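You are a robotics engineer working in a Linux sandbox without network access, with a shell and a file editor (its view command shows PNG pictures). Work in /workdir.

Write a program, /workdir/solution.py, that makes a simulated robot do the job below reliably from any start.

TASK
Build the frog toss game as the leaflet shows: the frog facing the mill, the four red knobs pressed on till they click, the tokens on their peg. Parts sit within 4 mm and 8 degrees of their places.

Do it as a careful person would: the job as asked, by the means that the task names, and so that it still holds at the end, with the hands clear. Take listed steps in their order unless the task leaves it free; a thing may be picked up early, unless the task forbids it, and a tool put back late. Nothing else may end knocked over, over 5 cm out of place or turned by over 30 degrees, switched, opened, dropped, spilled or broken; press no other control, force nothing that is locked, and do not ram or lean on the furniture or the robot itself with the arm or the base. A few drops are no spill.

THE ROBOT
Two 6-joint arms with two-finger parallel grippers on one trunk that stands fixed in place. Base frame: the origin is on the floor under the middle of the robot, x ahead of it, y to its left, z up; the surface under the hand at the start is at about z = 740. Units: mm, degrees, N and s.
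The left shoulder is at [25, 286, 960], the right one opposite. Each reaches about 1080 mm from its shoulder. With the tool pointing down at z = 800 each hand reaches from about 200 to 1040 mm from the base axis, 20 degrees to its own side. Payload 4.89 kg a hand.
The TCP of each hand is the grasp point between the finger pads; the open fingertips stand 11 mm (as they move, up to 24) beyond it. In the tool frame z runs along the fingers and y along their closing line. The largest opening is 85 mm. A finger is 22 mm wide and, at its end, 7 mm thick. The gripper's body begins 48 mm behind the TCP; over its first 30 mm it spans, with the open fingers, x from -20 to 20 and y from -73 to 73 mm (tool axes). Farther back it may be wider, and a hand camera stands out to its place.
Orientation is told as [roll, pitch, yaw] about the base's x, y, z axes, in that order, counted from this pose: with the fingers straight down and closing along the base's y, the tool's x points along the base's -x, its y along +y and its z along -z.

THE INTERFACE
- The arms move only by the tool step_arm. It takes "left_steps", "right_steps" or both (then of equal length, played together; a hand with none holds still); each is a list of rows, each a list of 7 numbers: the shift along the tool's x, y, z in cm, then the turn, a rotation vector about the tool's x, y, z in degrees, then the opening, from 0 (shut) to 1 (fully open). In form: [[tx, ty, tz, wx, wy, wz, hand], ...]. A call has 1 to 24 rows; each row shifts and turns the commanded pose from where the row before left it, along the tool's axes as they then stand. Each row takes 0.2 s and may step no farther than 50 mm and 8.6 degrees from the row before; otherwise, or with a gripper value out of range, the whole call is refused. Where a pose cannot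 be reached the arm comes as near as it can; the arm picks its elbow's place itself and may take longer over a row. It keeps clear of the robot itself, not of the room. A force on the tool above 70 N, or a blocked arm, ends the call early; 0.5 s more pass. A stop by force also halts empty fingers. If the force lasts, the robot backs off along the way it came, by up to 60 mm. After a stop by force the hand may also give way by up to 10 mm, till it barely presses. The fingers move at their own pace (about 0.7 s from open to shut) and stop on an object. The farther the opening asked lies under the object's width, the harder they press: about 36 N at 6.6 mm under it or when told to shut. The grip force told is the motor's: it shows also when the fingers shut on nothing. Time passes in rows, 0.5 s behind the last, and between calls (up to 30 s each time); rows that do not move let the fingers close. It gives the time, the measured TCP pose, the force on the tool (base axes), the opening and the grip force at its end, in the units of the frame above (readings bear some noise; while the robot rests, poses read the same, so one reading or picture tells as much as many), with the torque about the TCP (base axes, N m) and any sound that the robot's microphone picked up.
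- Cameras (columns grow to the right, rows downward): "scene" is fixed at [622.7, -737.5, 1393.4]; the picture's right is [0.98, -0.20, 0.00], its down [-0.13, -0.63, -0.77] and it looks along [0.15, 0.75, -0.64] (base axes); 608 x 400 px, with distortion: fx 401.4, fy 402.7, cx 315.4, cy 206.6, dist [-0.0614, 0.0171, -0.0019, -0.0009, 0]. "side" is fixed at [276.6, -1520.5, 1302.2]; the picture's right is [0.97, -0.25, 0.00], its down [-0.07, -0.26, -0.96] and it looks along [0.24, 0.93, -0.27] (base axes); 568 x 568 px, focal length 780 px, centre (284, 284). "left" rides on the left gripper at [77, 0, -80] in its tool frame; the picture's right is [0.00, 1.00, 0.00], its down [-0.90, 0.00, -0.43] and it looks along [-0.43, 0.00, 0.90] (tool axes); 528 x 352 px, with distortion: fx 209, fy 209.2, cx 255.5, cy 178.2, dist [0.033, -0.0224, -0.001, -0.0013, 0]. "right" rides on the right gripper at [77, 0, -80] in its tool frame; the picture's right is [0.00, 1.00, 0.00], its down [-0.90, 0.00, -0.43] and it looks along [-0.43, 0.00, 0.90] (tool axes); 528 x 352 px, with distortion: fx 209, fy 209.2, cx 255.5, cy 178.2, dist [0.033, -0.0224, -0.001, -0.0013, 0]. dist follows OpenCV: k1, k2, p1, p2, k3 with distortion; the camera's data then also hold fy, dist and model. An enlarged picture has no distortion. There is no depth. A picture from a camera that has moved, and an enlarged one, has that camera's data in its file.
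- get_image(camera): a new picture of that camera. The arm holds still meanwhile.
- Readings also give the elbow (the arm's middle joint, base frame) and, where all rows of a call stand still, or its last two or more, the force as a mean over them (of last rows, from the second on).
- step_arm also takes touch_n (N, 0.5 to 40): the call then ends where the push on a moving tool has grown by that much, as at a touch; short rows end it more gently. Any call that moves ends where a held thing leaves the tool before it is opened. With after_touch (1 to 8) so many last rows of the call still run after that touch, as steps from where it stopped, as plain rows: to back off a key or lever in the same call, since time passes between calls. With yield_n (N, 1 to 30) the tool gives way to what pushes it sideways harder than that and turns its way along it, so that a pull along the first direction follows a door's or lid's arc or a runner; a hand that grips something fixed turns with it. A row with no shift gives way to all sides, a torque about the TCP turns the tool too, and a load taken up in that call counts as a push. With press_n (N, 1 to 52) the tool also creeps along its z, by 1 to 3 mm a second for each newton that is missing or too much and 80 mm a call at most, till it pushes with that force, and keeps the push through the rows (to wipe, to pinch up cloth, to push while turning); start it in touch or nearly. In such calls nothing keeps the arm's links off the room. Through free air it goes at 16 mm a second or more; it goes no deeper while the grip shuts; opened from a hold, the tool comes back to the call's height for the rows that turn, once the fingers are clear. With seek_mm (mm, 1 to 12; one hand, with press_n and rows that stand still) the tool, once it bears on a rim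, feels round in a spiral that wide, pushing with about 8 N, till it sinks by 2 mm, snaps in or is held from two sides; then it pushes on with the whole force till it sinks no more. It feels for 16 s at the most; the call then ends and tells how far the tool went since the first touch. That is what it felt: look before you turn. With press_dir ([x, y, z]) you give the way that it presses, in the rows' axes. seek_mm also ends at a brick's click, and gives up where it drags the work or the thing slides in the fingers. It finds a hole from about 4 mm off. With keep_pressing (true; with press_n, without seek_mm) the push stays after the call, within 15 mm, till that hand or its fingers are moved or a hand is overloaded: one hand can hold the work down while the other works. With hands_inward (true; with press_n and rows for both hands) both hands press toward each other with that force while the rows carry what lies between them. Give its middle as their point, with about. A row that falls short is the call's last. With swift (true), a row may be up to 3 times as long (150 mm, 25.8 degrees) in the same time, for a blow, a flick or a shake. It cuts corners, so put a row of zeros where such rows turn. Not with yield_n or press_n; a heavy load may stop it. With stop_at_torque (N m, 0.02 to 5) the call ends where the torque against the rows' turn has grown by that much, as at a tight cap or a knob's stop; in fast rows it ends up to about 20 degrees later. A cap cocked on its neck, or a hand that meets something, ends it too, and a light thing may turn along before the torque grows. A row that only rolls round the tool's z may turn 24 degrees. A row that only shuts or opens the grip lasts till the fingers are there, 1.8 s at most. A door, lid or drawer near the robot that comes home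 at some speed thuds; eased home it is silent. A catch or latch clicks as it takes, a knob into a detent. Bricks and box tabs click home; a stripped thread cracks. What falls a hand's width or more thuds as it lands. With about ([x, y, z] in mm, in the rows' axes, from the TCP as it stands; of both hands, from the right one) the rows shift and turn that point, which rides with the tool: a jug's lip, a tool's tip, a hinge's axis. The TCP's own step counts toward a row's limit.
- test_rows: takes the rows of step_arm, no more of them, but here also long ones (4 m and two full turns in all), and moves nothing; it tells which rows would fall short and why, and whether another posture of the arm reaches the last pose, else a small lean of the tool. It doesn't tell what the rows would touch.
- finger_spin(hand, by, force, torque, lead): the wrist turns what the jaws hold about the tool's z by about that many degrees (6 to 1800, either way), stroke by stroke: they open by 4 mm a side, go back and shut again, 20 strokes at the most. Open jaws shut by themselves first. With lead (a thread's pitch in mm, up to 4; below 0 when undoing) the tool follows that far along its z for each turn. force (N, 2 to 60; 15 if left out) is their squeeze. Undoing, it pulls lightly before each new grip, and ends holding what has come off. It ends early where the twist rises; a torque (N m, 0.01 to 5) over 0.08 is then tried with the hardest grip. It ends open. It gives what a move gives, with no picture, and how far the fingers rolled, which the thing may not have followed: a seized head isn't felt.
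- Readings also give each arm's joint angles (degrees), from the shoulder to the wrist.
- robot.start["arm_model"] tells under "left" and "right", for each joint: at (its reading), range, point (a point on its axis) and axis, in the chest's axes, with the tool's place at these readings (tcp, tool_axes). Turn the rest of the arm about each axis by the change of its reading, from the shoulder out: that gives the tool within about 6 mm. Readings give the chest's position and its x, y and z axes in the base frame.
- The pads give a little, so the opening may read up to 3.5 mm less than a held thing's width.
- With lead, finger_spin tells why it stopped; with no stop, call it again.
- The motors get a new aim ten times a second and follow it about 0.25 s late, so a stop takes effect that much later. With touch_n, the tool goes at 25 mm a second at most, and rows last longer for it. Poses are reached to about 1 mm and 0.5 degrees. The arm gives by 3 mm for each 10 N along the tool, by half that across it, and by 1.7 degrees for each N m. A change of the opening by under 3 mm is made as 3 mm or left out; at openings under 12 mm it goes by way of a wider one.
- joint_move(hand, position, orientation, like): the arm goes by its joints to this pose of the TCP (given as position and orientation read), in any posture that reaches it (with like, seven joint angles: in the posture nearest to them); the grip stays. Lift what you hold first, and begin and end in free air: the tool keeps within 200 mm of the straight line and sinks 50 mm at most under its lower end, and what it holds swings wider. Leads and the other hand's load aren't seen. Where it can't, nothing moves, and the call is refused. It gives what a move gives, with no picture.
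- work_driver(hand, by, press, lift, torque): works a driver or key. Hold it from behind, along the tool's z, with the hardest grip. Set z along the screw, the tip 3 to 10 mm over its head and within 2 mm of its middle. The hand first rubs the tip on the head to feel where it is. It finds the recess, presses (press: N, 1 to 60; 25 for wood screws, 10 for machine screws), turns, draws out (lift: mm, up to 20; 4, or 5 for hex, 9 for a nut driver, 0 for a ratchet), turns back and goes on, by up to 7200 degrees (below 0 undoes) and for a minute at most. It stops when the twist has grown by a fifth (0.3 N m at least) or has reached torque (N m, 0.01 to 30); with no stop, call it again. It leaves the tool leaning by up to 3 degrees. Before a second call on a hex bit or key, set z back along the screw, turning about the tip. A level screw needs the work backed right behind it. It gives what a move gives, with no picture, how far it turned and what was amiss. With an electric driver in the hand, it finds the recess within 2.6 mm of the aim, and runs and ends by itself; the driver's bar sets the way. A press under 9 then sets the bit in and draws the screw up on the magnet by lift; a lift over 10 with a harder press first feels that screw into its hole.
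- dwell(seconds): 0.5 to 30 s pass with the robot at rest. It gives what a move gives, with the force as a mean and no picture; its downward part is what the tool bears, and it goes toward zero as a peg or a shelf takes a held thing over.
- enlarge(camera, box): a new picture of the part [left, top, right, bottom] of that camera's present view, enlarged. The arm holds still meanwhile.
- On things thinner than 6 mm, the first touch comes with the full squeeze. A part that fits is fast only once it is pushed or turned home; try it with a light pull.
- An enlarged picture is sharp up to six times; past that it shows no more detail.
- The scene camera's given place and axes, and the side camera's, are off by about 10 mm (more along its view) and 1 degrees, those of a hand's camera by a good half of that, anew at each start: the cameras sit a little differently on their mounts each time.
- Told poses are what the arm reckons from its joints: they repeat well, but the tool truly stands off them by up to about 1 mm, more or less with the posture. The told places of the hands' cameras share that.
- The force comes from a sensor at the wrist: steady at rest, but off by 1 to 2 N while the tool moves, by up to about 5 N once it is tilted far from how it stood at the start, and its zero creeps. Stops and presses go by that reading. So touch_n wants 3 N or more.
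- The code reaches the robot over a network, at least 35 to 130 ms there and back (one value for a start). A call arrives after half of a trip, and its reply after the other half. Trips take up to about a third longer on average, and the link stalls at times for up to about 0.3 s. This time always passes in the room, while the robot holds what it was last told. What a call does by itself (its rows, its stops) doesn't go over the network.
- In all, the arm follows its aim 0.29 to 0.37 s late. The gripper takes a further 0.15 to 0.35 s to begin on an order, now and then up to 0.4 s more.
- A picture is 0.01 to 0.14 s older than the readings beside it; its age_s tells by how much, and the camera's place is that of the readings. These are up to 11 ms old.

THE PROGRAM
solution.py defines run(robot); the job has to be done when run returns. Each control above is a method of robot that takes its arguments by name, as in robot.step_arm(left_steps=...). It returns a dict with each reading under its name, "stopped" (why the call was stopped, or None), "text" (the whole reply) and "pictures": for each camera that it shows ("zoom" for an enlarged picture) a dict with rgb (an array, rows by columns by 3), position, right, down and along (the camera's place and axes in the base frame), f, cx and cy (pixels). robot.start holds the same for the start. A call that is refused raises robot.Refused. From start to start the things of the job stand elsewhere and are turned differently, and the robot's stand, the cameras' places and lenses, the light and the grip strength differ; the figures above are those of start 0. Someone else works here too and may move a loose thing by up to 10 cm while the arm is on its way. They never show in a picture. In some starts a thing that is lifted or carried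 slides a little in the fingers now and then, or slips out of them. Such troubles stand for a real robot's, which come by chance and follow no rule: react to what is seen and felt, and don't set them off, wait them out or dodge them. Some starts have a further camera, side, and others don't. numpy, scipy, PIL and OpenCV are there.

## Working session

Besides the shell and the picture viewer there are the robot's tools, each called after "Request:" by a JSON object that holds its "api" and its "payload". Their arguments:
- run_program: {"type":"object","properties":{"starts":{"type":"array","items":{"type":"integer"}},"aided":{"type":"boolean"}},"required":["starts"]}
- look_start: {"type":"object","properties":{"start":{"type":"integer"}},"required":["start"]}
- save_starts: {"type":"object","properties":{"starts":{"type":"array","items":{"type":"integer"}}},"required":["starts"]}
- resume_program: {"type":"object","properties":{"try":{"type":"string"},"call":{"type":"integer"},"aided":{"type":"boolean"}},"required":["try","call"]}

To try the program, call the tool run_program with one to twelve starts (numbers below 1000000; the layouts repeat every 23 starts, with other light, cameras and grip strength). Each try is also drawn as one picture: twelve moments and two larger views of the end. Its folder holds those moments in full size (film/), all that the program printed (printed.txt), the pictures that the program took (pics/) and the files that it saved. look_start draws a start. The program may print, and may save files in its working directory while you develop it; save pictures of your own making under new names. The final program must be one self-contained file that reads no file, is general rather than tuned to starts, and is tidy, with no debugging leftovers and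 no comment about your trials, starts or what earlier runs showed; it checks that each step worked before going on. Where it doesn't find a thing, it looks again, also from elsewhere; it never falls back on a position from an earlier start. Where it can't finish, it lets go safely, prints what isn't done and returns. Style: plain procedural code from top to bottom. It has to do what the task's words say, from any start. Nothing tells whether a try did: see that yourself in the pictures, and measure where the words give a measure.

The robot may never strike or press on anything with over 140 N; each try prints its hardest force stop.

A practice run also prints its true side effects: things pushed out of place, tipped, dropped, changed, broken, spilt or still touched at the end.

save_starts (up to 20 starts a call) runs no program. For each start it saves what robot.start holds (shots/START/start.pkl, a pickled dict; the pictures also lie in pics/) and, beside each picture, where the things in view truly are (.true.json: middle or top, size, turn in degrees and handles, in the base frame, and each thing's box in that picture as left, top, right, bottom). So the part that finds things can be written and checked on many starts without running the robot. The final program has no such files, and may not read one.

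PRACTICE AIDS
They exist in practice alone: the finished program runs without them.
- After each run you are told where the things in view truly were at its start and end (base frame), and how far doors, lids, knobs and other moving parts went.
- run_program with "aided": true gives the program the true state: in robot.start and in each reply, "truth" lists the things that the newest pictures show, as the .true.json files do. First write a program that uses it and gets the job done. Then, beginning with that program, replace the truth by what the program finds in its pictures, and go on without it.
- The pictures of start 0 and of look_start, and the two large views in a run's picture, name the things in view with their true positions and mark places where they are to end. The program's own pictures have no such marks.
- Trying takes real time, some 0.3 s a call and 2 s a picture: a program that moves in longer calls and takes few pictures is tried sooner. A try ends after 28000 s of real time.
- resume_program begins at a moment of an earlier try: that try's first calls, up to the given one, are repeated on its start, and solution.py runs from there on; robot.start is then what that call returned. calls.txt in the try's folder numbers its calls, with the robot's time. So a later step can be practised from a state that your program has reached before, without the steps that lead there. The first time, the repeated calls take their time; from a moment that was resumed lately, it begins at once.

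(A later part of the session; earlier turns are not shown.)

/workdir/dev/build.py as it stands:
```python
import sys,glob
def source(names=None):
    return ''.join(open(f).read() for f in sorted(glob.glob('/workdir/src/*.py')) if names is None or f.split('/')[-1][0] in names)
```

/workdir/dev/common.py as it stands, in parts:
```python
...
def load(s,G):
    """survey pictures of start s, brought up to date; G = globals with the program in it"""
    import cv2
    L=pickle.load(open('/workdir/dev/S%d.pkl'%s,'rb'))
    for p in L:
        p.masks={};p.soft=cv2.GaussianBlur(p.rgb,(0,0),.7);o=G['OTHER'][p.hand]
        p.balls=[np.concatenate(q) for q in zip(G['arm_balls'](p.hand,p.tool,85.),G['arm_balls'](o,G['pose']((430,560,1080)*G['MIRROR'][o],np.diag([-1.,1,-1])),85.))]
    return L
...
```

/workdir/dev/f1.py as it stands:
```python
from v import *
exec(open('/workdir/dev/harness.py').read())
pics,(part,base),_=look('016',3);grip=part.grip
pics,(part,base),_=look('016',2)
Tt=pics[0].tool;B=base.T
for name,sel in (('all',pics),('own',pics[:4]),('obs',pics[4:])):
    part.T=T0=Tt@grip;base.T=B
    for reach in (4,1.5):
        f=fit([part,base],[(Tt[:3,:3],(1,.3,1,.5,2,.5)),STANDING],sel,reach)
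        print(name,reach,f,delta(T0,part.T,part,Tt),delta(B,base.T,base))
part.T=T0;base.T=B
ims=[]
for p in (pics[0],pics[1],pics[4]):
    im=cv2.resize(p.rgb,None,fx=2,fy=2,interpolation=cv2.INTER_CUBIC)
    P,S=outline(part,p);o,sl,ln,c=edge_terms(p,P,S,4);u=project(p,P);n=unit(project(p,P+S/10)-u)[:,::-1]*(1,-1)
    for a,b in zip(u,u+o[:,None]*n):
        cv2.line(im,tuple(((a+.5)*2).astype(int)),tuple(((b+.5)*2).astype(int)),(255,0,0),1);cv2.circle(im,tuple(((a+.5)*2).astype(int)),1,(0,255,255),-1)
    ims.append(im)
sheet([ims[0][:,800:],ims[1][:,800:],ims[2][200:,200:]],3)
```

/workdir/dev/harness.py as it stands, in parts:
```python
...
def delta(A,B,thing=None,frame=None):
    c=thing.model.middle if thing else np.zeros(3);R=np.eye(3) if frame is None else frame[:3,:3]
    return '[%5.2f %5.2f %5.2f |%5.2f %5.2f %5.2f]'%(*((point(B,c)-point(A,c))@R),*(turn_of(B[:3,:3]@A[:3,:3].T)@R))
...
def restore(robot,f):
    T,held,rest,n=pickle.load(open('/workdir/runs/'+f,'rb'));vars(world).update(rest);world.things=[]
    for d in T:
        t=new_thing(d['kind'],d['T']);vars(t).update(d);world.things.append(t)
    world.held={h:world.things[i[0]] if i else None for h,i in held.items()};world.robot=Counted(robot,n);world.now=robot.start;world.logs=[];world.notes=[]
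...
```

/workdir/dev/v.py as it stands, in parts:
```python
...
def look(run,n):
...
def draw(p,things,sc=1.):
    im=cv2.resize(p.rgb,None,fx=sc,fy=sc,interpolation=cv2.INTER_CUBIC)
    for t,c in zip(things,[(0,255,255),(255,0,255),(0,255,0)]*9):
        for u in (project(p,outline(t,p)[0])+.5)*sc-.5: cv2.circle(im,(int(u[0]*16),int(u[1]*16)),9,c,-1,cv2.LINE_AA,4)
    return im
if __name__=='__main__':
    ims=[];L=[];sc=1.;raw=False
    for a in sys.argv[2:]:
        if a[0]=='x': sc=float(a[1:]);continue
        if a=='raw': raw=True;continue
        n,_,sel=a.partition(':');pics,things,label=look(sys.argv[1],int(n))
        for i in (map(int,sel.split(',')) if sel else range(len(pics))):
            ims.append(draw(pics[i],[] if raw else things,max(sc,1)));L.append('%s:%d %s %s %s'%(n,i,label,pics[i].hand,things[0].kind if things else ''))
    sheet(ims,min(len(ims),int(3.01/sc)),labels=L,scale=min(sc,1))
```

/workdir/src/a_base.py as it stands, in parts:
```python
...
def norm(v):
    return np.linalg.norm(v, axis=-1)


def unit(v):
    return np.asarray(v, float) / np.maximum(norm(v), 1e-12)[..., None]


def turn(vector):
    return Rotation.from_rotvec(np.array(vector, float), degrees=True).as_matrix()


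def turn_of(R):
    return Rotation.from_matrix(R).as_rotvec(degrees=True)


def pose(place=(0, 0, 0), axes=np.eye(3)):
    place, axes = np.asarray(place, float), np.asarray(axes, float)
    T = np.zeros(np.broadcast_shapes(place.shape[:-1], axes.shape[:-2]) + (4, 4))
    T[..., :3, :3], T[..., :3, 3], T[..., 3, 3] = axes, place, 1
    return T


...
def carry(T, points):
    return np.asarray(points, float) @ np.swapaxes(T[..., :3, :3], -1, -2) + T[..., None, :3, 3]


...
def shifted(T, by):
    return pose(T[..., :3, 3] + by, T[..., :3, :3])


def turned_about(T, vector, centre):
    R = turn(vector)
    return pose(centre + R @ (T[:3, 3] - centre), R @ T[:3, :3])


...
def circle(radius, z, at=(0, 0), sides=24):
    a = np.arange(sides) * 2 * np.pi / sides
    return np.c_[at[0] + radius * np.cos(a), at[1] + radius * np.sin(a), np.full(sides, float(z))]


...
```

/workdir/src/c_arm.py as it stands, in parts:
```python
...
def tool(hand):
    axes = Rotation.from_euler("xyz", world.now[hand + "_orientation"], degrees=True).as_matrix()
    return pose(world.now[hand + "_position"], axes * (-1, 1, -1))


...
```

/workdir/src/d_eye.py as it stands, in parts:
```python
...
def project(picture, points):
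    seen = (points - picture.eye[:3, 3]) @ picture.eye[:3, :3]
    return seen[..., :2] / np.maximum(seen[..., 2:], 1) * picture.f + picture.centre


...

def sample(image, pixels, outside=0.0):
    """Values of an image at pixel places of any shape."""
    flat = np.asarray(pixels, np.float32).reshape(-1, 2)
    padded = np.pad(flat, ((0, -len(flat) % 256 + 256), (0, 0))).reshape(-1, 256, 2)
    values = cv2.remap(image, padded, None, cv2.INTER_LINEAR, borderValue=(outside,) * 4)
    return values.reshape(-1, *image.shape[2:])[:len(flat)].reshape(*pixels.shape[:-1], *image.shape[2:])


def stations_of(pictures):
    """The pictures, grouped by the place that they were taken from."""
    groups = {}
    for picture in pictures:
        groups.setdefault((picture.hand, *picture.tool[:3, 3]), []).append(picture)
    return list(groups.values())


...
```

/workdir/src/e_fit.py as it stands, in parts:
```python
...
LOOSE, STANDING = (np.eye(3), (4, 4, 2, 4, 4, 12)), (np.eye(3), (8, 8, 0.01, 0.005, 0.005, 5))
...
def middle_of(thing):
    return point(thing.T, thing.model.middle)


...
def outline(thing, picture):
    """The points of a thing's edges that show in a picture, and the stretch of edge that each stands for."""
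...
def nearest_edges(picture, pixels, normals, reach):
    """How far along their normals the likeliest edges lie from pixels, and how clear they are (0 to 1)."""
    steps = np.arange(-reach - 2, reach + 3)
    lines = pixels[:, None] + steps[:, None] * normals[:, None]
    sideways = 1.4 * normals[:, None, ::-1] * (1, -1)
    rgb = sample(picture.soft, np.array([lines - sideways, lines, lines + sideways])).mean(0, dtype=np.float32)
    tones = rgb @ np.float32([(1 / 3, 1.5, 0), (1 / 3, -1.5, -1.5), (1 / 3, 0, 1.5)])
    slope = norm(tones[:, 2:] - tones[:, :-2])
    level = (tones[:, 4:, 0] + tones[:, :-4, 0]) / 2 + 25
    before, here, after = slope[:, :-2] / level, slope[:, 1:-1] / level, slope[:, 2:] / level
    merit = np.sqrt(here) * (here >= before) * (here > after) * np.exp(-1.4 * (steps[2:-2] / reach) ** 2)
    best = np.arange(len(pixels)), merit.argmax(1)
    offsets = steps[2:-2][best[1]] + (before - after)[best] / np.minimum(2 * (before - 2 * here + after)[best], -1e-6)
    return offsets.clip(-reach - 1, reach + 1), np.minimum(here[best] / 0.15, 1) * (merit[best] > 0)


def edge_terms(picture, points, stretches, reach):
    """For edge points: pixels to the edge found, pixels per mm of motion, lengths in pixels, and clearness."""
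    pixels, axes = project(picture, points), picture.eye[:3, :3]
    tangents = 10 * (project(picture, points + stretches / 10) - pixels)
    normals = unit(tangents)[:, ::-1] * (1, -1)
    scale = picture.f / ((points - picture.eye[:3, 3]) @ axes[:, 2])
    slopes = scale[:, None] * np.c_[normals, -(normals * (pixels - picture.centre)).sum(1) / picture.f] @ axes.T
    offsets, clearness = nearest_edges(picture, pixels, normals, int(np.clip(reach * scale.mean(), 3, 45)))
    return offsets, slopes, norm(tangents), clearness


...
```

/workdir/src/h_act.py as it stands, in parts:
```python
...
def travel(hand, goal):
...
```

View /workdir/m.png

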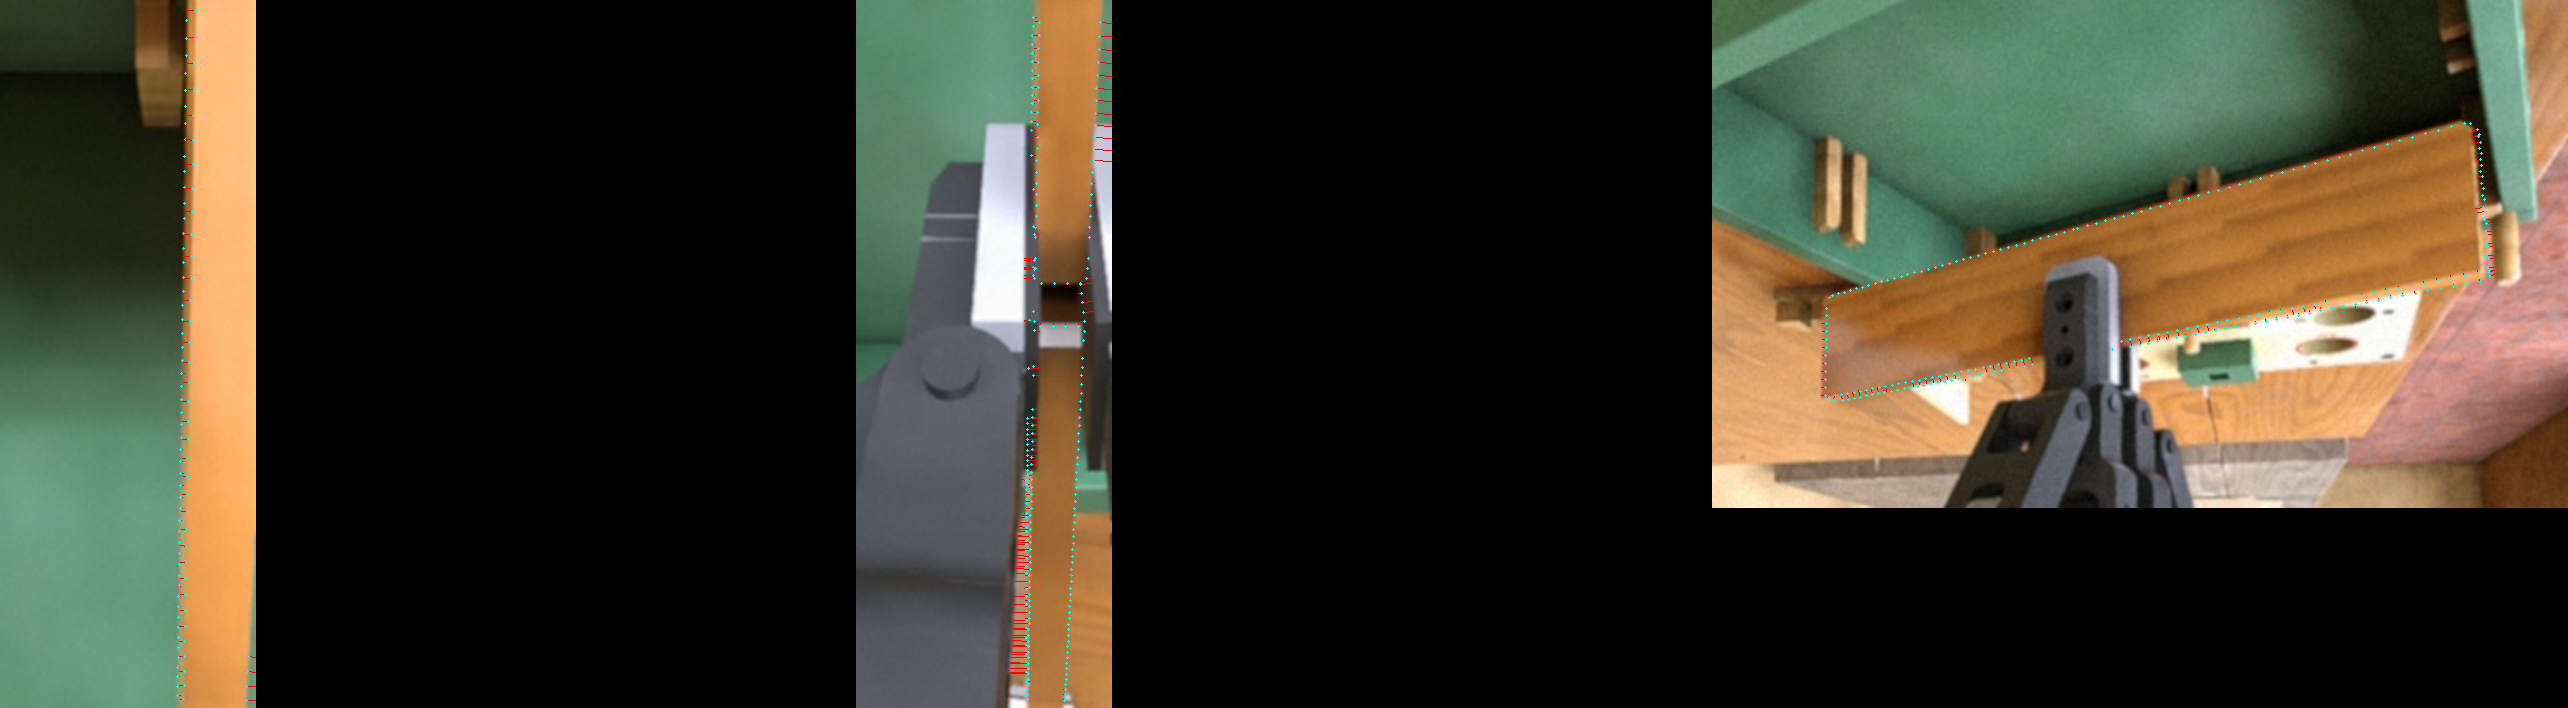

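```bash
cd /workdir; cp solution.py dev/sol_main.py; cat > solution.py <<'E'
import sys; sys.path.insert(0,'/workdir/dev')
import build; exec(build.source('abcdefgh')); exec(open('/workdir/dev/harness.py').read())
def run(robot):
    restore(robot,'014_start27/ck100.pkl');h='left'
    travel(h,pose((680,140,980),turn(Z*20)@np.diag([-1,1,-1])))
    world.now=robot.joint_move(hand=h,position=[680,140,980],orientation=[0,0,20])
    C=[pose((680,140,980),turn(Z*20)@np.diag([-1,1,-1]))];print(delta(C[0],tool(h),None,C[0]))
    def do(label,rows,**o):
        t=world.now['time_s']
        world.now=robot.step_arm(left_steps=[[r[0]/10,r[1]/10,r[2]/10,*r[3:],1] for r in np.array([list(r)+[0]*(6-len(r)) for r in rows],float).tolist()],**o)
        for r in rows: r=list(r)+[0]*(6-len(r));C[0]=C[0]@pose(r[:3],turn(r[3:]))
        print(label,delta(C[0],tool(h),None,C[0]),'%.1f'%(world.now['time_s']-t))
    z=(0,0,0)
    for i in range(3): do('rest',[z]*3)
    for i in range(6): do('z5',[(0,0,5),z,z])
    for i in range(6): do('z2',[(0,0,2),z,z])
    for i in range(6): do('t5',[(0,0,5),z,z],touch_n=5)
    for i in range(3): do('-z20',[(0,0,-20),z,z])
    for i in range(4): do('t20',[(0,0,20),z,z],touch_n=5)
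    for i in range(12): do('x.25',[(.25,0,0),z,z])
    for i in range(8): do('x.25 updown',[(0,0,-4),(.25,0,0),(0,0,4),z,z])
    for i in range(4): do('press',[z],press_n=1.5)
    for i in range(8): do('rot.15',[(0,0,0,.15,0,0),z,z])
E
```

```text
(no output)
```

Request:
{"api": "resume_program", "payload": {"try": "014_start27", "call": 100}}

```text
start 27: the program ran to its end; ended at 157 s after 62 calls; force stops 0; side effects: none; picture: runs/017_start27/film.png
truly, at the start (base frame, mm): green game cabinet middle [669.0, 139.0, 776.0], turned -161.0 degrees; long divider middle [866.0, 388.0, 767.0], turned -93.0 degrees; short divider middle [822.0, 390.0, 767.0], turned -93.0 degrees; cream game deck middle [643.0, 410.0, 763.0], turned 5.0 degrees; green back board middle [835.0, -155.0, 790.0], turned -90.0 degrees; brass frog middle [795.0, -370.0, 767.0], turned 96.0 degrees; black mill post middle [902.0, 177.0, 762.0], turned -40.0 degrees; blue bridge middle [520.0, -155.0, 768.0], turned -92.0 degrees; black mill post middle [908.0, -37.0, 762.0], turned -159.0 degrees; blue bridge middle [947.0, -217.0, 768.0], turned -167.0 degrees; red paddle mill middle [663.0, -335.0, 754.0], turned 24.0 degrees; brass token middle [573.0, -80.0, 769.0], turned -90.0 degrees; brass token middle [573.0, -155.0, 769.0], turned -90.0 degrees; brass token middle [573.0, -230.0, 769.0], turned -90.0 degrees; red corner knob middle [755.0, -270.0, 765.0], turned -46.0 degrees; red corner knob middle [578.0, -302.0, 753.0], turned 70.0 degrees
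truly, at the end (base frame, mm): green game cabinet middle [669.0, 139.0, 776.0], turned -161.0 degrees; long divider middle [866.0, 388.0, 767.0], turned -93.0 degrees; short divider middle [822.0, 390.0, 767.0], turned -93.0 degrees; cream game deck middle [643.0, 410.0, 763.0], turned 5.0 degrees; green back board middle [835.0, -155.0, 790.0], turned -90.0 degrees; brass frog middle [795.0, -370.0, 767.0], turned 96.0 degrees; black mill post middle [902.0, 177.0, 762.0], turned -40.0 degrees; blue bridge middle [520.0, -155.0, 768.0], turned -92.0 degrees; black mill post middle [908.0, -37.0, 762.0], turned -159.0 degrees; blue bridge middle [947.0, -217.0, 768.0], turned -167.0 degrees; red paddle mill middle [663.0, -335.0, 754.0], turned 24.0 degrees; brass token middle [573.0, -80.0, 769.0], turned -90.0 degrees; brass token middle [573.0, -155.0, 769.0], turned -90.0 degrees; brass token middle [573.0, -230.0, 769.0], turned -90.0 degrees; red corner knob middle [755.0, -270.0, 765.0], turned -46.0 degrees; red corner knob middle [578.0, -302.0, 753.0], turned 70.0 degrees
1.4
z2 [ 0.09  0.35  0.30 | 0.20  0.20 -0.20] 1.3
z2 [ 0.21  0.29  0.20 | 0.20  0.20 -0.20] 1.4
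z2 [ 0.09  0.03  0.20 | 0.20  0.20 -0.20] 1.4
z2 [-0.10  0.28  0.20 | 0.20  0.20 -0.20] 1.3
z2 [ 0.15  0.16  0.20 | 0.20  0.20 -0.20] 1.4
z2 [ 0.25  0.20  0.20 | 0.20  0.20 -0.20] 1.4
t5 [ 0.38  0.14  0.30 | 0.20  0.20 -0.20] 1.3
t5 [-0.09 -0.03 -0.10 | 0.20  0.20 -0.20] 1.4
t5 [ 0.09  0.03 -0.10 | 0.20  0.20 -0.20] 1.4
t5 [ 0.03 -0.09  0.10 | 0.20  0.20 -0.20] 1.3
t5 [-0.15 -0.16  0.10 | 0.20  0.20 -0.20] 1.4
t5 [-0.15 -0.16  0.00 | 0.20  0.20 -0.20] 1.4
-z20 [-0.09 -0.03  0.20 | 0.20  0.20 -0.20] 1.3
-z20 [ 0.03 -0.09  0.10 | 0.20  0.20 -0.20] 1.4
-z20 [-0.09 -0.03 -0.50 | 0.20  0.20 -0.20] 1.4
t20 [-0.09 -0.03 -0.40 | 0.20  0.20 -0.20] 2.0
t20 [ 0.25  0.20 -0.10 | 0.20  0.20 -0.20] 1.9
t20 [ 0.09  0.03  0.20 | 0.20  0.20 -0.20] 2.0
t20 [ 0.07 -0.19  0.40 | 0.20  0.20 -0.20] 1.9
x.25 [-0.15 -0.28  0.30 | 0.20  0.20 -0.20] 1.5
x.25 [-0.43 -0.19  0.30 | 0.20  0.20 -0.20] 1.3
x.25 [-0.65 -0.28  0.30 | 0.20  0.20 -0.20] 1.4
x.25 [-0.01 -0.38  0.20 | 0.20  0.20 -0.20] 1.4
x.25 [-0.26 -0.38  0.20 | 0.20  0.20 -0.20] 1.4
x.25 [-0.51 -0.38  0.20 | 0.20  0.20 -0.20] 1.3
x.25 [-0.76 -0.38  0.20 | 0.20  0.20 -0.20] 1.4
x.25 [-1.01 -0.38  0.20 | 0.20  0.20 -0.20] 1.4
x.25 [ 0.05  0.41  0.30 | 0.20  0.20 -0.20] 1.3
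x.25 [-0.20  0.41  0.30 | 0.20  0.20 -0.20] 1.4
x.25 [-0.42  0.32  0.30 | 0.20  0.20 -0.20] 1.3
x.25 [-0.70  0.41  0.30 | 0.20  0.20 -0.20] 1.4
x.25 updown [-0.92  0.32  0.30 | 0.20  0.20 -0.20] 1.8
x.25 updown [-0.22  0.34  0.40 | 0.20  0.20 -0.20] 1.7
x.25 updown [-0.44  0.25  0.50 | 0.20  0.20 -0.20] 1.8
x.25 updown [-0.65  0.15 -0.20 | 0.20  0.20 -0.20] 1.8
x.25 updown [-0.77  0.10 -0.20 | 0.20  0.20 -0.20] 1.7
x.25 updown [-1.02  0.10 -0.20 | 0.20  0.20 -0.20] 1.8
x.25 updown [-1.08  0.16  0.10 | 0.20  0.20 -0.20] 1.7
x.25 updown [-1.21  0.10  0.20 | 0.20  0.20 -0.20] 2.0
press [-1.21  0.10  0.20 | 0.20  0.20 -0.20] 0.9
press [-1.39  0.04  1.10 | 0.20  0.20 -0.20] 1.0
press [-1.30  0.07  1.00 | 0.20  0.20 -0.20] 1.0
press [-1.30  0.07  1.00 | 0.20  0.20 -0.20] 1.0
rot.15 [-1.39  0.04  1.00 | 0.05  0.20 -0.20] 1.3
rot.15 [-1.30  0.07  1.00 |-0.10  0.20 -0.20] 1.4
rot.15 [-1.30  0.08  1.00 |-0.25  0.20 -0.20] 1.4
rot.15 [-1.28  0.31  1.80 | 0.10  0.10 -0.20] 1.3
rot.15 [-1.28  0.32  1.80 |-0.05  0.10 -0.20] 1.4
rot.15 [-1.28  0.32  1.80 |-0.20  0.10 -0.20] 1.4
rot.15 [-1.22  0.45  1.79 | 0.15 -0.00 -0.20] 1.4
rot.15 [-1.22  0.46  1.79 |-0.00 -0.00 -0.20] 1.3
```

```bash
cd /workdir; d=$(ls -d runs/* | tail -1); echo $d; head -32 $d/printed.txt
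```

```text
runs/017_start27
[ 0.12  0.26  0.20 | 0.20  0.20 -0.20]
rest [ 0.12  0.26  0.20 | 0.20  0.20 -0.20] 1.3
rest [ 0.12  0.26  0.20 | 0.20  0.20 -0.20] 1.4
rest [ 0.12  0.26  0.20 | 0.20  0.20 -0.20] 1.4
z5 [ 0.27  0.42  0.20 | 0.20  0.20 -0.20] 1.3
z5 [ 0.27  0.42 -0.10 | 0.20  0.20 -0.20] 1.4
z5 [ 0.27  0.42 -0.10 | 0.20  0.20 -0.20] 1.4
z5 [ 0.18  0.38  0.10 | 0.20  0.20 -0.20] 1.3
z5 [-0.07  0.19  0.10 | 0.20  0.20 -0.20] 1.4
z5 [-0.07  0.19  0.00 | 0.20  0.20 -0.20] 1.4
z2 [ 0.09  0.35  0.30 | 0.20  0.20 -0.20] 1.3
z2 [ 0.21  0.29  0.20 | 0.20  0.20 -0.20] 1.4
z2 [ 0.09  0.03  0.20 | 0.20  0.20 -0.20] 1.4
z2 [-0.10  0.28  0.20 | 0.20  0.20 -0.20] 1.3
z2 [ 0.15  0.16  0.20 | 0.20  0.20 -0.20] 1.4
z2 [ 0.25  0.20  0.20 | 0.20  0.20 -0.20] 1.4
t5 [ 0.38  0.14  0.30 | 0.20  0.20 -0.20] 1.3
t5 [-0.09 -0.03 -0.10 | 0.20  0.20 -0.20] 1.4
t5 [ 0.09  0.03 -0.10 | 0.20  0.20 -0.20] 1.4
t5 [ 0.03 -0.09  0.10 | 0.20  0.20 -0.20] 1.3
t5 [-0.15 -0.16  0.10 | 0.20  0.20 -0.20] 1.4
t5 [-0.15 -0.16  0.00 | 0.20  0.20 -0.20] 1.4
-z20 [-0.09 -0.03  0.20 | 0.20  0.20 -0.20] 1.3
-z20 [ 0.03 -0.09  0.10 | 0.20  0.20 -0.20] 1.4
-z20 [-0.09 -0.03 -0.50 | 0.20  0.20 -0.20] 1.4
t20 [-0.09 -0.03 -0.40 | 0.20  0.20 -0.20] 2.0
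t20 [ 0.25  0.20 -0.10 | 0.20  0.20 -0.20] 1.9
t20 [ 0.09  0.03  0.20 | 0.20  0.20 -0.20] 2.0
t20 [ 0.07 -0.19  0.40 | 0.20  0.20 -0.20] 1.9
x.25 [-0.15 -0.28  0.30 | 0.20  0.20 -0.20] 1.5
x.25 [-0.43 -0.19  0.30 | 0.20  0.20 -0.20] 1.3
x.25 [-0.65 -0.28  0.30 | 0.20  0.20 -0.20] 1.4
```

```bash
cd /workdir; cat > solution.py <<'E'
import sys; sys.path.insert(0,'/workdir/dev')
import build; exec(build.source('abcdefgh')); exec(open('/workdir/dev/harness.py').read())
def run(robot):
    restore(robot,'014_start27/ck100.pkl');h='left'
    rng=np.random.default_rng(0);log=[]
    for yaw,pitch in ((0,0),(40,40)):
        T=pose((680,140,980),turn(Z*yaw)@turn(Y*-pitch)@np.diag([-1,1,-1]));travel(h,T)
        world.now=robot.joint_move(hand=h,position=[680,140,980],orientation=[0,-pitch,yaw])
        C=[T];log.append(('start',T,tool(h)))
        def do(label,rows,**o):
            rows=np.array([list(r)+[0]*(6-len(r)) for r in rows],float)
            world.now=robot.step_arm(left_steps=[[r[0]/10,r[1]/10,r[2]/10,*r[3:],1] for r in rows.tolist()],**o)
            for r in rows: C[0]=C[0]@pose(r[:3],turn(r[3:]))
            log.append((label,C[0],tool(h)))
        z=(0,0,0)
        for i in range(16): do('x',[((2+i*.13)*(-1)**i,0,0),z,z])
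        for i in range(16): do('y',[(0,(2+i*.13)*(-1)**i,0),z,z])
        for i in range(20): do('hop3',[(3,3,-3),(-3,-3,3)+rng.normal(0,.3,3),z,z])
        for i in range(20): do('hop1.6',[(1.6,1.6,-1.6),z,z,(-1.6,-1.6,1.6)+rng.normal(0,.3,3),z,z])
        for i in range(20): do('hop8',[(8,8,-8),(-8,-8,8)+rng.normal(0,.3,3),z,z])
        for i in range(20): do('rot',[(0,0,0,1.5,1.5,1.5),(0,0,0,*(-1.5+rng.normal(0,.3,3))),z,z])
    pickle.dump(log,open('log.pkl','wb'))
E
```

```text
(no output)
```

Request:
{"api": "resume_program", "payload": {"try": "014_start27", "call": 100}}

```text
start 27: the program ran to its end; ended at 428 s after 228 calls; force stops 0; side effects: none; picture: runs/018_start27/film.png
truly, at the start (base frame, mm): green game cabinet middle [669.0, 139.0, 776.0], turned -161.0 degrees; long divider middle [866.0, 388.0, 767.0], turned -93.0 degrees; short divider middle [822.0, 390.0, 767.0], turned -93.0 degrees; cream game deck middle [643.0, 410.0, 763.0], turned 5.0 degrees; green back board middle [835.0, -155.0, 790.0], turned -90.0 degrees; brass frog middle [795.0, -370.0, 767.0], turned 96.0 degrees; black mill post middle [902.0, 177.0, 762.0], turned -40.0 degrees; blue bridge middle [520.0, -155.0, 768.0], turned -92.0 degrees; black mill post middle [908.0, -37.0, 762.0], turned -159.0 degrees; blue bridge middle [947.0, -217.0, 768.0], turned -167.0 degrees; red paddle mill middle [663.0, -335.0, 754.0], turned 24.0 degrees; brass token middle [573.0, -80.0, 769.0], turned -90.0 degrees; brass token middle [573.0, -155.0, 769.0], turned -90.0 degrees; brass token middle [573.0, -230.0, 769.0], turned -90.0 degrees; red corner knob middle [755.0, -270.0, 765.0], turned -46.0 degrees; red corner knob middle [578.0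, -302.0, 753.0], turned 70.0 degrees
truly, at the end (base frame, mm): green game cabinet middle [669.0, 139.0, 776.0], turned -161.0 degrees; long divider middle [866.0, 388.0, 767.0], turned -93.0 degrees; short divider middle [822.0, 390.0, 767.0], turned -93.0 degrees; cream game deck middle [643.0, 410.0, 763.0], turned 5.0 degrees; green back board middle [835.0, -155.0, 790.0], turned -90.0 degrees; brass frog middle [795.0, -370.0, 767.0], turned 96.0 degrees; black mill post middle [902.0, 177.0, 762.0], turned -40.0 degrees; blue bridge middle [520.0, -155.0, 768.0], turned -92.0 degrees; black mill post middle [908.0, -37.0, 762.0], turned -159.0 degrees; blue bridge middle [947.0, -217.0, 768.0], turned -167.0 degrees; red paddle mill middle [663.0, -335.0, 754.0], turned 24.0 degrees; brass token middle [573.0, -80.0, 769.0], turned -90.0 degrees; brass token middle [573.0, -155.0, 769.0], turned -90.0 degrees; brass token middle [573.0, -230.0, 769.0], turned -90.0 degrees; red corner knob middle [755.0, -270.0, 765.0], turned -46.0 degrees; red corner knob middle [578.0, -302.0, 753.0], turned 70.0 degrees
```

```bash
cd /workdir; cat > dev/q1.py <<'E'
from v import *
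import itertools
log=pickle.load(open(glob.glob('/workdir/runs/018*/log.pkl')[0],'rb'))
prev=None
for lab,g in itertools.groupby(log,key=lambda r:r[0]):
    g=list(g);E=np.array([np.r_[(inv(C)@M)[:3,3],turn_of((inv(C)@M)[:3,:3])] for _,C,M in g])
    print(lab,'mean',E.mean(0),'sd',E.std(0))
    if lab in('x','y'):
        k='xy'.index(lab)
        print('  asked',np.array([(inv(a[1])@b[1])[k,3] for a,b in zip([prev]+g,g)]))
        for j in range(3): print('  got%d '%j,np.array([(inv(a[2])@b[2])[j,3] for a,b in zip([prev]+g,g)]))
    prev=g[-1]
E
OMP_NUM_THREADS=1 python dev/q1.py
```

```text
start mean [-0.1  0.3  0.   0.1 -0.1  0. ] sd [0. 0. 0. 0. 0. 0.]
x mean [ 0.14  0.02  0.04  0.1  -0.15  0.  ] sd [0.19 0.14 0.11 0.   0.05 0.  ]
  asked [ 2.   -2.13  2.26 -2.39  2.52 -2.65  2.78 -2.91  3.04 -3.17  3.3  -3.43  3.56 -3.69  3.82 -3.95]
  got0  [ 2.3 -2.2  2.3 -2.4  2.4 -2.6  2.6 -2.3  2.7 -3.5  3.7 -3.9  4.  -3.5  3.4 -3.6]
  got1  [-0.3  0.  -0.1  0.2 -0.1  0.  -0.2  0.3 -0.3  0.5 -0.  -0.3  0.1 -0.2  0.2 -0.2]
  got2  [-0.1   0.21 -0.    0.11 -0.1   0.01 -0.3   0.21 -0.    0.01 -0.01  0.01 -0.01  0.21 -0.21  0.21]
y mean [ 0.06  0.08 -0.05  0.1  -0.15  0.  ] sd [0.17 0.2  0.12 0.   0.05 0.  ]
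  asked [ 2.   -2.13  2.26 -2.39  2.52 -2.65  2.78 -2.91  3.04 -3.17  3.3  -3.43  3.56 -3.69  3.82 -3.95]
  got0  [-0.2 -0.   0.1 -0.2  0.3 -0.3  0.3 -0.3  0.1 -0.2 -0.3  0.3 -0.   0.  -0.   0.2]
  got1  [ 2.2 -2.2  2.5 -2.6  2.4 -2.3  2.3 -2.3  2.6 -2.8  3.2 -3.9  3.9 -3.7  3.4 -3.5]
  got2  [-0.1  -0.2  -0.1   0.21 -0.    0.01 -0.   -0.19 -0.1   0.21  0.09  0.11 -0.21  0.21 -0.31  0.31]
hop3 mean [-0.14 -0.18  0.14  0.1  -0.12  0.  ] sd [0.22 0.27 0.26 0.   0.04 0.  ]
hop1.6 mean [-0.14 -0.2   0.12  0.1  -0.11  0.  ] sd [0.32 0.28 0.25 0.   0.03 0.  ]
hop8 mean [-0.12  0.05  0.04  0.1  -0.1   0.  ] sd [0.28 0.25 0.22 0.   0.   0.  ]
rot mean [-0.39  0.01 -0.16  0.09 -0.01  0.06] sd [0.26 0.21 0.22 0.14 0.13 0.13]
start mean [-0.3   0.52  0.12 -0.07 -0.2   0.15] sd [0. 0. 0. 0. 0. 0.]
x mean [ 0.05 -0.05 -0.04 -0.08 -0.2   0.15] sd [0.23 0.36 0.25 0.02 0.   0.02]
  asked [ 2.   -2.13  2.26 -2.39  2.52 -2.65  2.78 -2.91  3.04 -3.17  3.3  -3.43  3.56 -3.69  3.82 -3.95]
  got0  [ 2.37 -2.28  2.78 -3.01  3.07 -2.96  2.85 -2.99  3.06 -2.99  3.06 -3.39  2.98 -2.77  3.26 -3.81]
  got1  [-0.98  0.75 -0.46 -0.31  0.37  0.33  0.25 -0.39 -0.55  0.69 -0.86  0.59  0.46 -0.18 -0.86  0.78]
  got2  [-0.69  0.49  0.27 -0.33  0.28 -0.25  0.47 -0.62  0.29 -0.22 -0.11 -0.02  0.49 -0.28  0.12  0.34]
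y mean [-0.04 -0.01  0.11 -0.07 -0.2   0.15] sd [0.27 0.28 0.25 0.   0.   0.  ]
  asked [ 2.   -2.13  2.26 -2.39  2.52 -2.65  2.78 -2.91  3.04 -3.17  3.3  -3.43  3.56 -3.69  3.82 -3.95]
  got0  [-0.25  0.3  -0.39  0.16 -0.23  0.33  0.28 -0.35  0.21 -0.21  0.21 -0.32  0.3   0.29  0.38 -0.49]
  got1  [ 2.01 -2.09  2.45 -2.23  2.09 -3.02  3.1  -3.3   3.16 -3.37  3.43 -3.15  3.65 -4.02  4.2  -4.49]
  got2  [ 0.09 -0.13  0.08 -0.27  0.21 -0.29 -0.09  0.15 -0.3   0.43 -0.56  0.39 -0.37  0.79 -0.57  0.26]
hop3 mean [ 0.1   0.02 -0.09 -0.07 -0.2   0.15] sd [0.18 0.25 0.23 0.01 0.   0.02]
hop1.6 mean [ 0.17  0.1  -0.21 -0.07 -0.2   0.15] sd [0.32 0.21 0.26 0.   0.   0.  ]
hop8 mean [ 0.02  0.16 -0.06 -0.12 -0.2   0.1 ] sd [0.22 0.26 0.29 0.03 0.   0.03]
rot mean [-0.14  0.05 -0.35  0.05  0.04  0.06] sd [0.17 0.28 0.22 0.14 0.1  0.11]
```

```bash
cd /workdir; sed -i 's/    values = cv2.remap(image, padded, None, cv2.INTER_LINEAR, borderValue=(outside,) \* 4)/    values = cv2.remap(image, padded, None, cv2.INTER_LINEAR, borderMode=border)/; s/def sample(image, pixels, outside=0.0):/def sample(image, pixels, border=cv2.BORDER_CONSTANT):/' src/d_eye.py; sed -i 's/np.array(\[lines - sideways, lines, lines + sideways\])).mean/np.array([lines - sideways, lines, lines + sideways]), cv2.BORDER_REPLICATE).mean/' src/e_fit.py; grep -n "sample(" src/*.py | cut -c1-150; OMP_NUM_THREADS=1 python dev/f1.py
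```

```text
src/d_eye.py:35:def sample(image, pixels, border=cv2.BORDER_CONSTANT):
src/e_fit.py:57:    rgb = sample(picture.soft, np.array([lines - sideways, lines, lines + sideways]), cv2.BORDER_REPLICATE).mean(0, dtype=np.float32)
src/f_find.py:85:            fits = np.max([sample(coloured(picture, colour), project(picture, blurred)) for picture in group], (0, 1))
src/f_find.py:102:        values = sample(patch.values, places)
all 4 [0.75 0.63] [ 2.66 -0.02 -1.21 |-0.89  3.85 -0.27] [ 0.24  0.20  0.00 | 0.00 -0.00  0.04]
all 1.5 [0.73 0.59] [ 3.23 -0.02 -1.66 |-0.94  4.04 -0.29] [ 0.01 -0.05  0.00 | 0.00  0.00 -0.00]
own 4 [0.88 0.6 ] [ 2.31  0.03 -1.01 |-0.90  4.28 -0.32] [ 0.36  0.10  0.00 | 0.00  0.00  0.02]
own 1.5 [0.87 0.59] [ 3.25  0.04 -1.78 |-0.95  3.90 -0.28] [ 0.00  0.03  0.00 | 0.00  0.00  0.01]
obs 4 [0.78 0.66] [-0.78 -0.15  0.17 | 0.32 -0.14  0.06] [-0.27  0.24  0.00 |-0.00 -0.00 -0.04]
obs 1.5 [0.76 0.65] [-1.00 -0.25  0.19 | 0.54 -0.15  0.06] [-0.06  0.17  0.00 |-0.00  0.00 -0.04]
```

```bash
cd /workdir; cat > dev/f2.py <<'E'
from v import *
exec(open('/workdir/dev/harness.py').read())
pics,(part,base),_=look('016',3);grip=part.grip
pics,(part,base),_=look('016',2)
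Tt=pics[0].tool;part.T=Tt@grip;R=Tt[:3,:3]
print(inv(Tt)@pics[0].eye)
for p in pics:
    P,S=outline(part,p);o,sl,ln,c=edge_terms(p,P,S,4)
    rows=np.c_[sl@R,np.radians(np.cross(P-middle_of(part),sl))@R];w=ln/max(3,ln.sum()/100)*c
    print(len(P),'w %.0f'%w.sum(),'scale %.1f'%norm(sl).mean(),'info',np.diag(rows.T*w@rows),'pull',rows.T*w@o)
E
OMP_NUM_THREADS=1 python dev/f2.py
```

```text
[[  0.01  -0.9   -0.43  72.4 ]
 [  1.     0.01   0.    -4.53]
 [  0.    -0.43   0.9  -70.86]
 [  0.     0.     0.     1.  ]]
93 w 100 scale 4.9 info [   0.   2790.39    2.28  296.58    2.45 4549.75] pull [    0.27  -861.41    19.33  -349.37   -25.55 -1127.  ]
233 w 94 scale 3.6 info [  55.22 1318.2    63.19  133.55    8.05  632.8 ] pull [  12.59 -293.7    16.2   -92.56   -0.07  298.45]
38 w 100 scale 5.6 info [   0.   3237.68   35.99  312.6    63.5  5727.43] pull [  0.32 502.88 -53.02 155.96  71.49 678.96]
75 w 88 scale 3.6 info [  32.17 1258.86   45.66  129.92    6.92  288.19] pull [12.29 92.81  3.48 25.65  0.46 29.3 ]
242 w 97 scale 1.8 info [ 76.21  44.66 217.12   3.75 313.77  72.73] pull [-17.96 -43.52  72.72   7.38 -69.23 -12.33]
```

```bash
cd /workdir; git add -A >/dev/null 2>&1; git commit -qm "observer" ; python - <<'E'
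s=open('src/e_fit.py').read()
a=s.index("def edge_terms(")
s=s[:a]+'''def crowding(picture, points, stretches):
    """How many pixels beside each edge point the next edge of the same thing runs."""
    pixels = project(picture, points).astype(np.float32)
    tangents = 10 * (project(picture, points + stretches / 10) - pixels).astype(np.float32)
    along, across = unit(tangents), unit(tangents)[:, ::-1] * (1, -1)
    ahead, aside = (abs(v @ pixels.T - (v * pixels).sum(1)[:, None]) for v in (along, across))
    beside = (ahead < 0.7 * norm(tangents)[:, None]) & (aside > 0.4) & (abs(along @ along.T) > 0.9)
    return np.where(beside, aside, np.inf).min(1, initial=np.inf)


def edge_terms(picture, points, stretches, crowded, reach):
    """For edge points: pixels to the edge found, its clearness, its variance, its length in mm, and pixels per mm of motion."""
    pixels, axes = project(picture, points), picture.eye[:3, :3]
    tangents = 10 * (project(picture, points + stretches / 10) - pixels)
    normals = unit(tangents)[:, ::-1] * (1, -1)
    scale = picture.f / ((points - picture.eye[:3, 3]) @ axes[:, 2])
    slopes = scale[:, None] * np.c_[normals, -(normals * (pixels - picture.centre)).sum(1) / picture.f] @ axes.T
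    reach = int(np.clip(reach * scale.mean(), 3, 45))
    variances = 0.25 + (0.12 * scale) ** 2 + np.where(crowded < 1.3 * reach + 1, crowded, 0) ** 2 / 2
    return np.c_[*nearest_edges(picture, pixels, normals, reach), variances, norm(tangents) / scale, slopes]


def fit(things, spreads, pictures, reach=4.0):
    """Moves things so that their edges fall on those in the pictures. Tells what share of each one's edges is found.

    A spread says how far a thing may be off: (axes, mm along them and degrees about them). Each station may be a little off too.
    """
    stations = stations_of(pictures)
    size = 6 * (len(things) + len(stations))
    prior = np.diag(np.tile(np.repeat((0.6, 0.08), 3) ** -2, size // 6))
    for k, (axes, sigmas) in enumerate(spreads):
        both = np.kron(np.eye(2), axes)
        prior[6 * k:6 * k + 6, 6 * k:6 * k + 6] = both / np.square(sigmas) @ both.T
    x, starts, centres = np.zeros(size), [thing.T for thing in things], [middle_of(thing) for thing in things]
    seen, found = {}, np.zeros(len(things))
    for stage, span in enumerate(np.geomspace(reach, 0.6, 5)):
        tables = [np.zeros((0, 6 + size))]
        for (k, thing), (s, group) in itertools.product(enumerate(things), enumerate(stations, len(things))):
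            eye = group[0].eye
            moved = shifted(turned_about(eye, x[6 * s + 3:6 * s + 6], eye[:3, 3]), x[6 * s:6 * s + 3])
            terms = [np.zeros((0, 10))]
            for picture in group:
                if stage % 2 == 0:
                    edges = outline(thing, picture)
                    seen[k, id(picture)] = inv(thing.T), *edges, crowding(picture, *edges)
                back, points, stretches, crowded = seen[k, id(picture)]
                if len(points) > 4:
                    points, view = carry(thing.T @ back, points), SimpleNamespace(**{**vars(picture), "eye": moved})
                    terms.append(np.c_[edge_terms(view, points, stretches, crowded, span), points])
            terms, slopes, points = np.split(np.vstack(terms), (4, 7), 1)
            rows = np.zeros((len(points), size))
            rows[:, 6 * k:6 * k + 6] = np.c_[slopes, np.radians(np.cross(points - centres[k], slopes))]
            rows[:, 6 * s:6 * s + 6] = -np.c_[slopes, np.radians(np.cross(points - eye[:3, 3], slopes))]
            terms[:, 3] /= max(2.5, terms[:, 3].sum() / 100)
            tables.append(np.c_[np.full(len(points), k), terms, norm(slopes), rows])
        table = np.vstack(tables)
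        (owner, offsets, clearness, variances, weights, scale), rows = table[:, :6].T, table[:, 6:]
        step = np.zeros(size)
        for share in (0.6, 0.4, 0.3, 0.25):
            agree = 1 / (1 + ((offsets - rows @ step) / np.maximum(share * span * scale, 0.8)) ** 2) ** 2
            weighted = rows.T * (weights * clearness * agree / variances)
            step = np.linalg.solve(weighted @ rows + prior, weighted @ offsets - prior @ x)
        x += step
        for thing, start, centre, move in zip(things, starts, centres, x.reshape(-1, 6)):
            thing.T = shifted(turned_about(start, move[3:], centre), move[:3])
        hits = np.minimum(2 * clearness, 1) * (abs(offsets - rows @ step) < np.maximum(0.3 * scale, 0.8))
        found = np.array([(weights * hits)[owner == k].sum() / (weights[owner == k].sum() + 3) for k in range(len(things))])
    return found
'''
open('src/e_fit.py','w').write(s)
E
cat > dev/f3.py <<'E'
"""refit saved looks from perturbed starts; scatter and difference to the reference look's grip"""
from v import *
exec(open('/workdir/dev/harness.py').read())
rng=np.random.default_rng(0)
run=sys.argv[1]
for group in eval(sys.argv[2]):
    ref=None
    for n in group:
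        pics,(part,base),label=look(run,n);hand=[p for p in pics if np.allclose(p.tool@part.grip,part.T,atol=.3)]
        Tt=hand[0].tool;P,B=part.T,base.T;res=[];t=time.time()
        for k in range(5):
            part.T=shifted(turned_about(P,Tt[:3,:3]@(rng.normal(0,1,3)*(.3,2,.3)),Tt[:3,3]),Tt[:3,:3]@(rng.normal(0,1,3)*(1,.3,1)))
            base.T=shifted(turned_about(B,Z*rng.normal(0,.2),B[:3,3]),rng.normal(0,.7,3)*(1,1,0))
            for reach in (6,3,1.5): f=fit([part,base],[(Tt[:3,:3],(1.5,.4,1.5,.7,4,.7)),STANDING],pics,reach)
            rel=inv(Tt)@B@inv(base.T)@part.T if 0 else None
            if ref is None: ref=inv(Tt)@part.T,base.T
            G=ref[1]@inv(base.T)@part.T;E=Tt@ref[0]
            res.append(np.r_[(G[:3,3]-E[:3,3])@Tt[:3,:3],turn_of(G[:3,:3]@E[:3,:3].T)@Tt[:3,:3]])
        res=np.array(res);print(n,part.kind,f,'mean',res.mean(0),'sd',res.std(0),'%.1fs'%((time.time()-t)/5))
E
OMP_NUM_THREADS=1 python dev/f3.py 016 "[(2,3,4),(8,9,10),(14,15),(20,21,22)]"
```

```text
2 long divider [0.49 0.62] mean [ 0.23  0.13  0.27 -0.13  0.76 -0.05] sd [0.27 0.16 0.36 0.16 0.92 0.07] 0.2s
3 long divider [0.71 0.7 ] mean [-5.94 -0.19  2.99  1.08 -2.38  0.24] sd [0.01 0.   0.   0.01 0.   0.  ] 0.2s
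4 long divider [0.72 0.7 ] mean [-7.56 -0.09  2.86  0.82 -8.63  0.3 ] sd [0.02 0.   0.   0.   0.   0.  ] 0.2s
8 short divider [0.81 0.62] mean [-0.04  0.01  0.   -0.    0.01 -0.  ] sd [0.03 0.01 0.   0.   0.01 0.  ] 0.3s
9 short divider [0.82 0.56] mean [-0.04 -0.1  -0.4  -0.03  0.   -0.03] sd [0.05 0.16 0.1  0.01 0.   0.03] 0.2s
10 short divider [0.77 0.63] mean [ 0.36  0.1  -0.11 -0.02  0.   -0.05] sd [0.01 0.01 0.01 0.01 0.01 0.01] 0.2s
14 deck [0.83 0.52] mean [ 0.41  0.09 -0.06  0.01 -0.01 -0.08] sd [0.51 0.11 0.05 0.02 0.02 0.09] 0.2s
15 deck [0.81 0.59] mean [ 1.54  0.69  0.25  0.25  3.29 -0.12] sd [0.01 0.05 0.01 0.01 0.   0.01] 0.2s
20 knob [0.89 0.83] mean [ 0.   -0.    0.   -0.06  0.01  0.05] sd [0.01 0.   0.   0.08 0.03 0.06] 0.3s
21 knob [0.89 0.83] mean [ 0.44 -0.26 -0.21  0.48  1.35  0.09] sd [0.36 0.12 0.21 0.39 1.5  0.25] 0.2s
22 knob [0.89 0.84] mean [-0.16 -0.48 -0.31  0.27  0.04 -0.19] sd [0.   0.   0.   0.2  0.02 0.22] 0.3sbash: git: command not found
```

```bash
cd /workdir; mkdir -p bak; cp -r src bak/src_a; cat >> dev/v.py <<'E'
E
python - <<'E'
s=open('/workdir/dev/v.py').read()
s=s.replace("if __name__",'''def resid(p,things,sc=1.5,reach=1.5):
    im=cv2.resize(p.rgb,None,fx=sc,fy=sc,interpolation=cv2.INTER_CUBIC)
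    for t in things:
        P,S=outline(t,p)
        if len(P)<5: continue
        T=edge_terms(p,P,S,crowding(p,P,S),reach);u=project(p,P);n=unit(project(p,P+S/10)-u)[:,::-1]*(1,-1)
        for a,b,c in zip(u,u+T[:,:1]*n,T[:,1]):
            A,B=[tuple((((q+.5)*sc-.5)*16).astype(int)) for q in (a,b)]
            if c>.3: cv2.line(im,A,B,(255,0,0),1,cv2.LINE_AA,4)
            cv2.circle(im,A,12,(0,255,255) if c>.3 else (255,0,255),-1,cv2.LINE_AA,4)
    return im
if __name__''').replace("raw=False","raw=False;res=False").replace("        if a=='raw'","        if a=='res': res=True;continue\n        if a=='raw'")
s=s.replace("            ims.append(draw(pics[i],[] if raw else things,max(sc,1)))","""            if res:
                keep=[t.T for t in things]
                for r in(3,1.5): fit(things,[(np.eye(3),(3,)*6)]*len(things),[pics[i]],r)
            ims.append((resid if res else draw)(pics[i],[] if raw else things,max(sc,1)))
            if res:
                for t,T in zip(things,keep): t.T=T
            pass""")
open('/workdir/dev/v.py','w').write(s)
E
OMP_NUM_THREADS=1 python dev/v.py 016 x1.5 res 8:0,2,4,5
```

```text
(no output)
```

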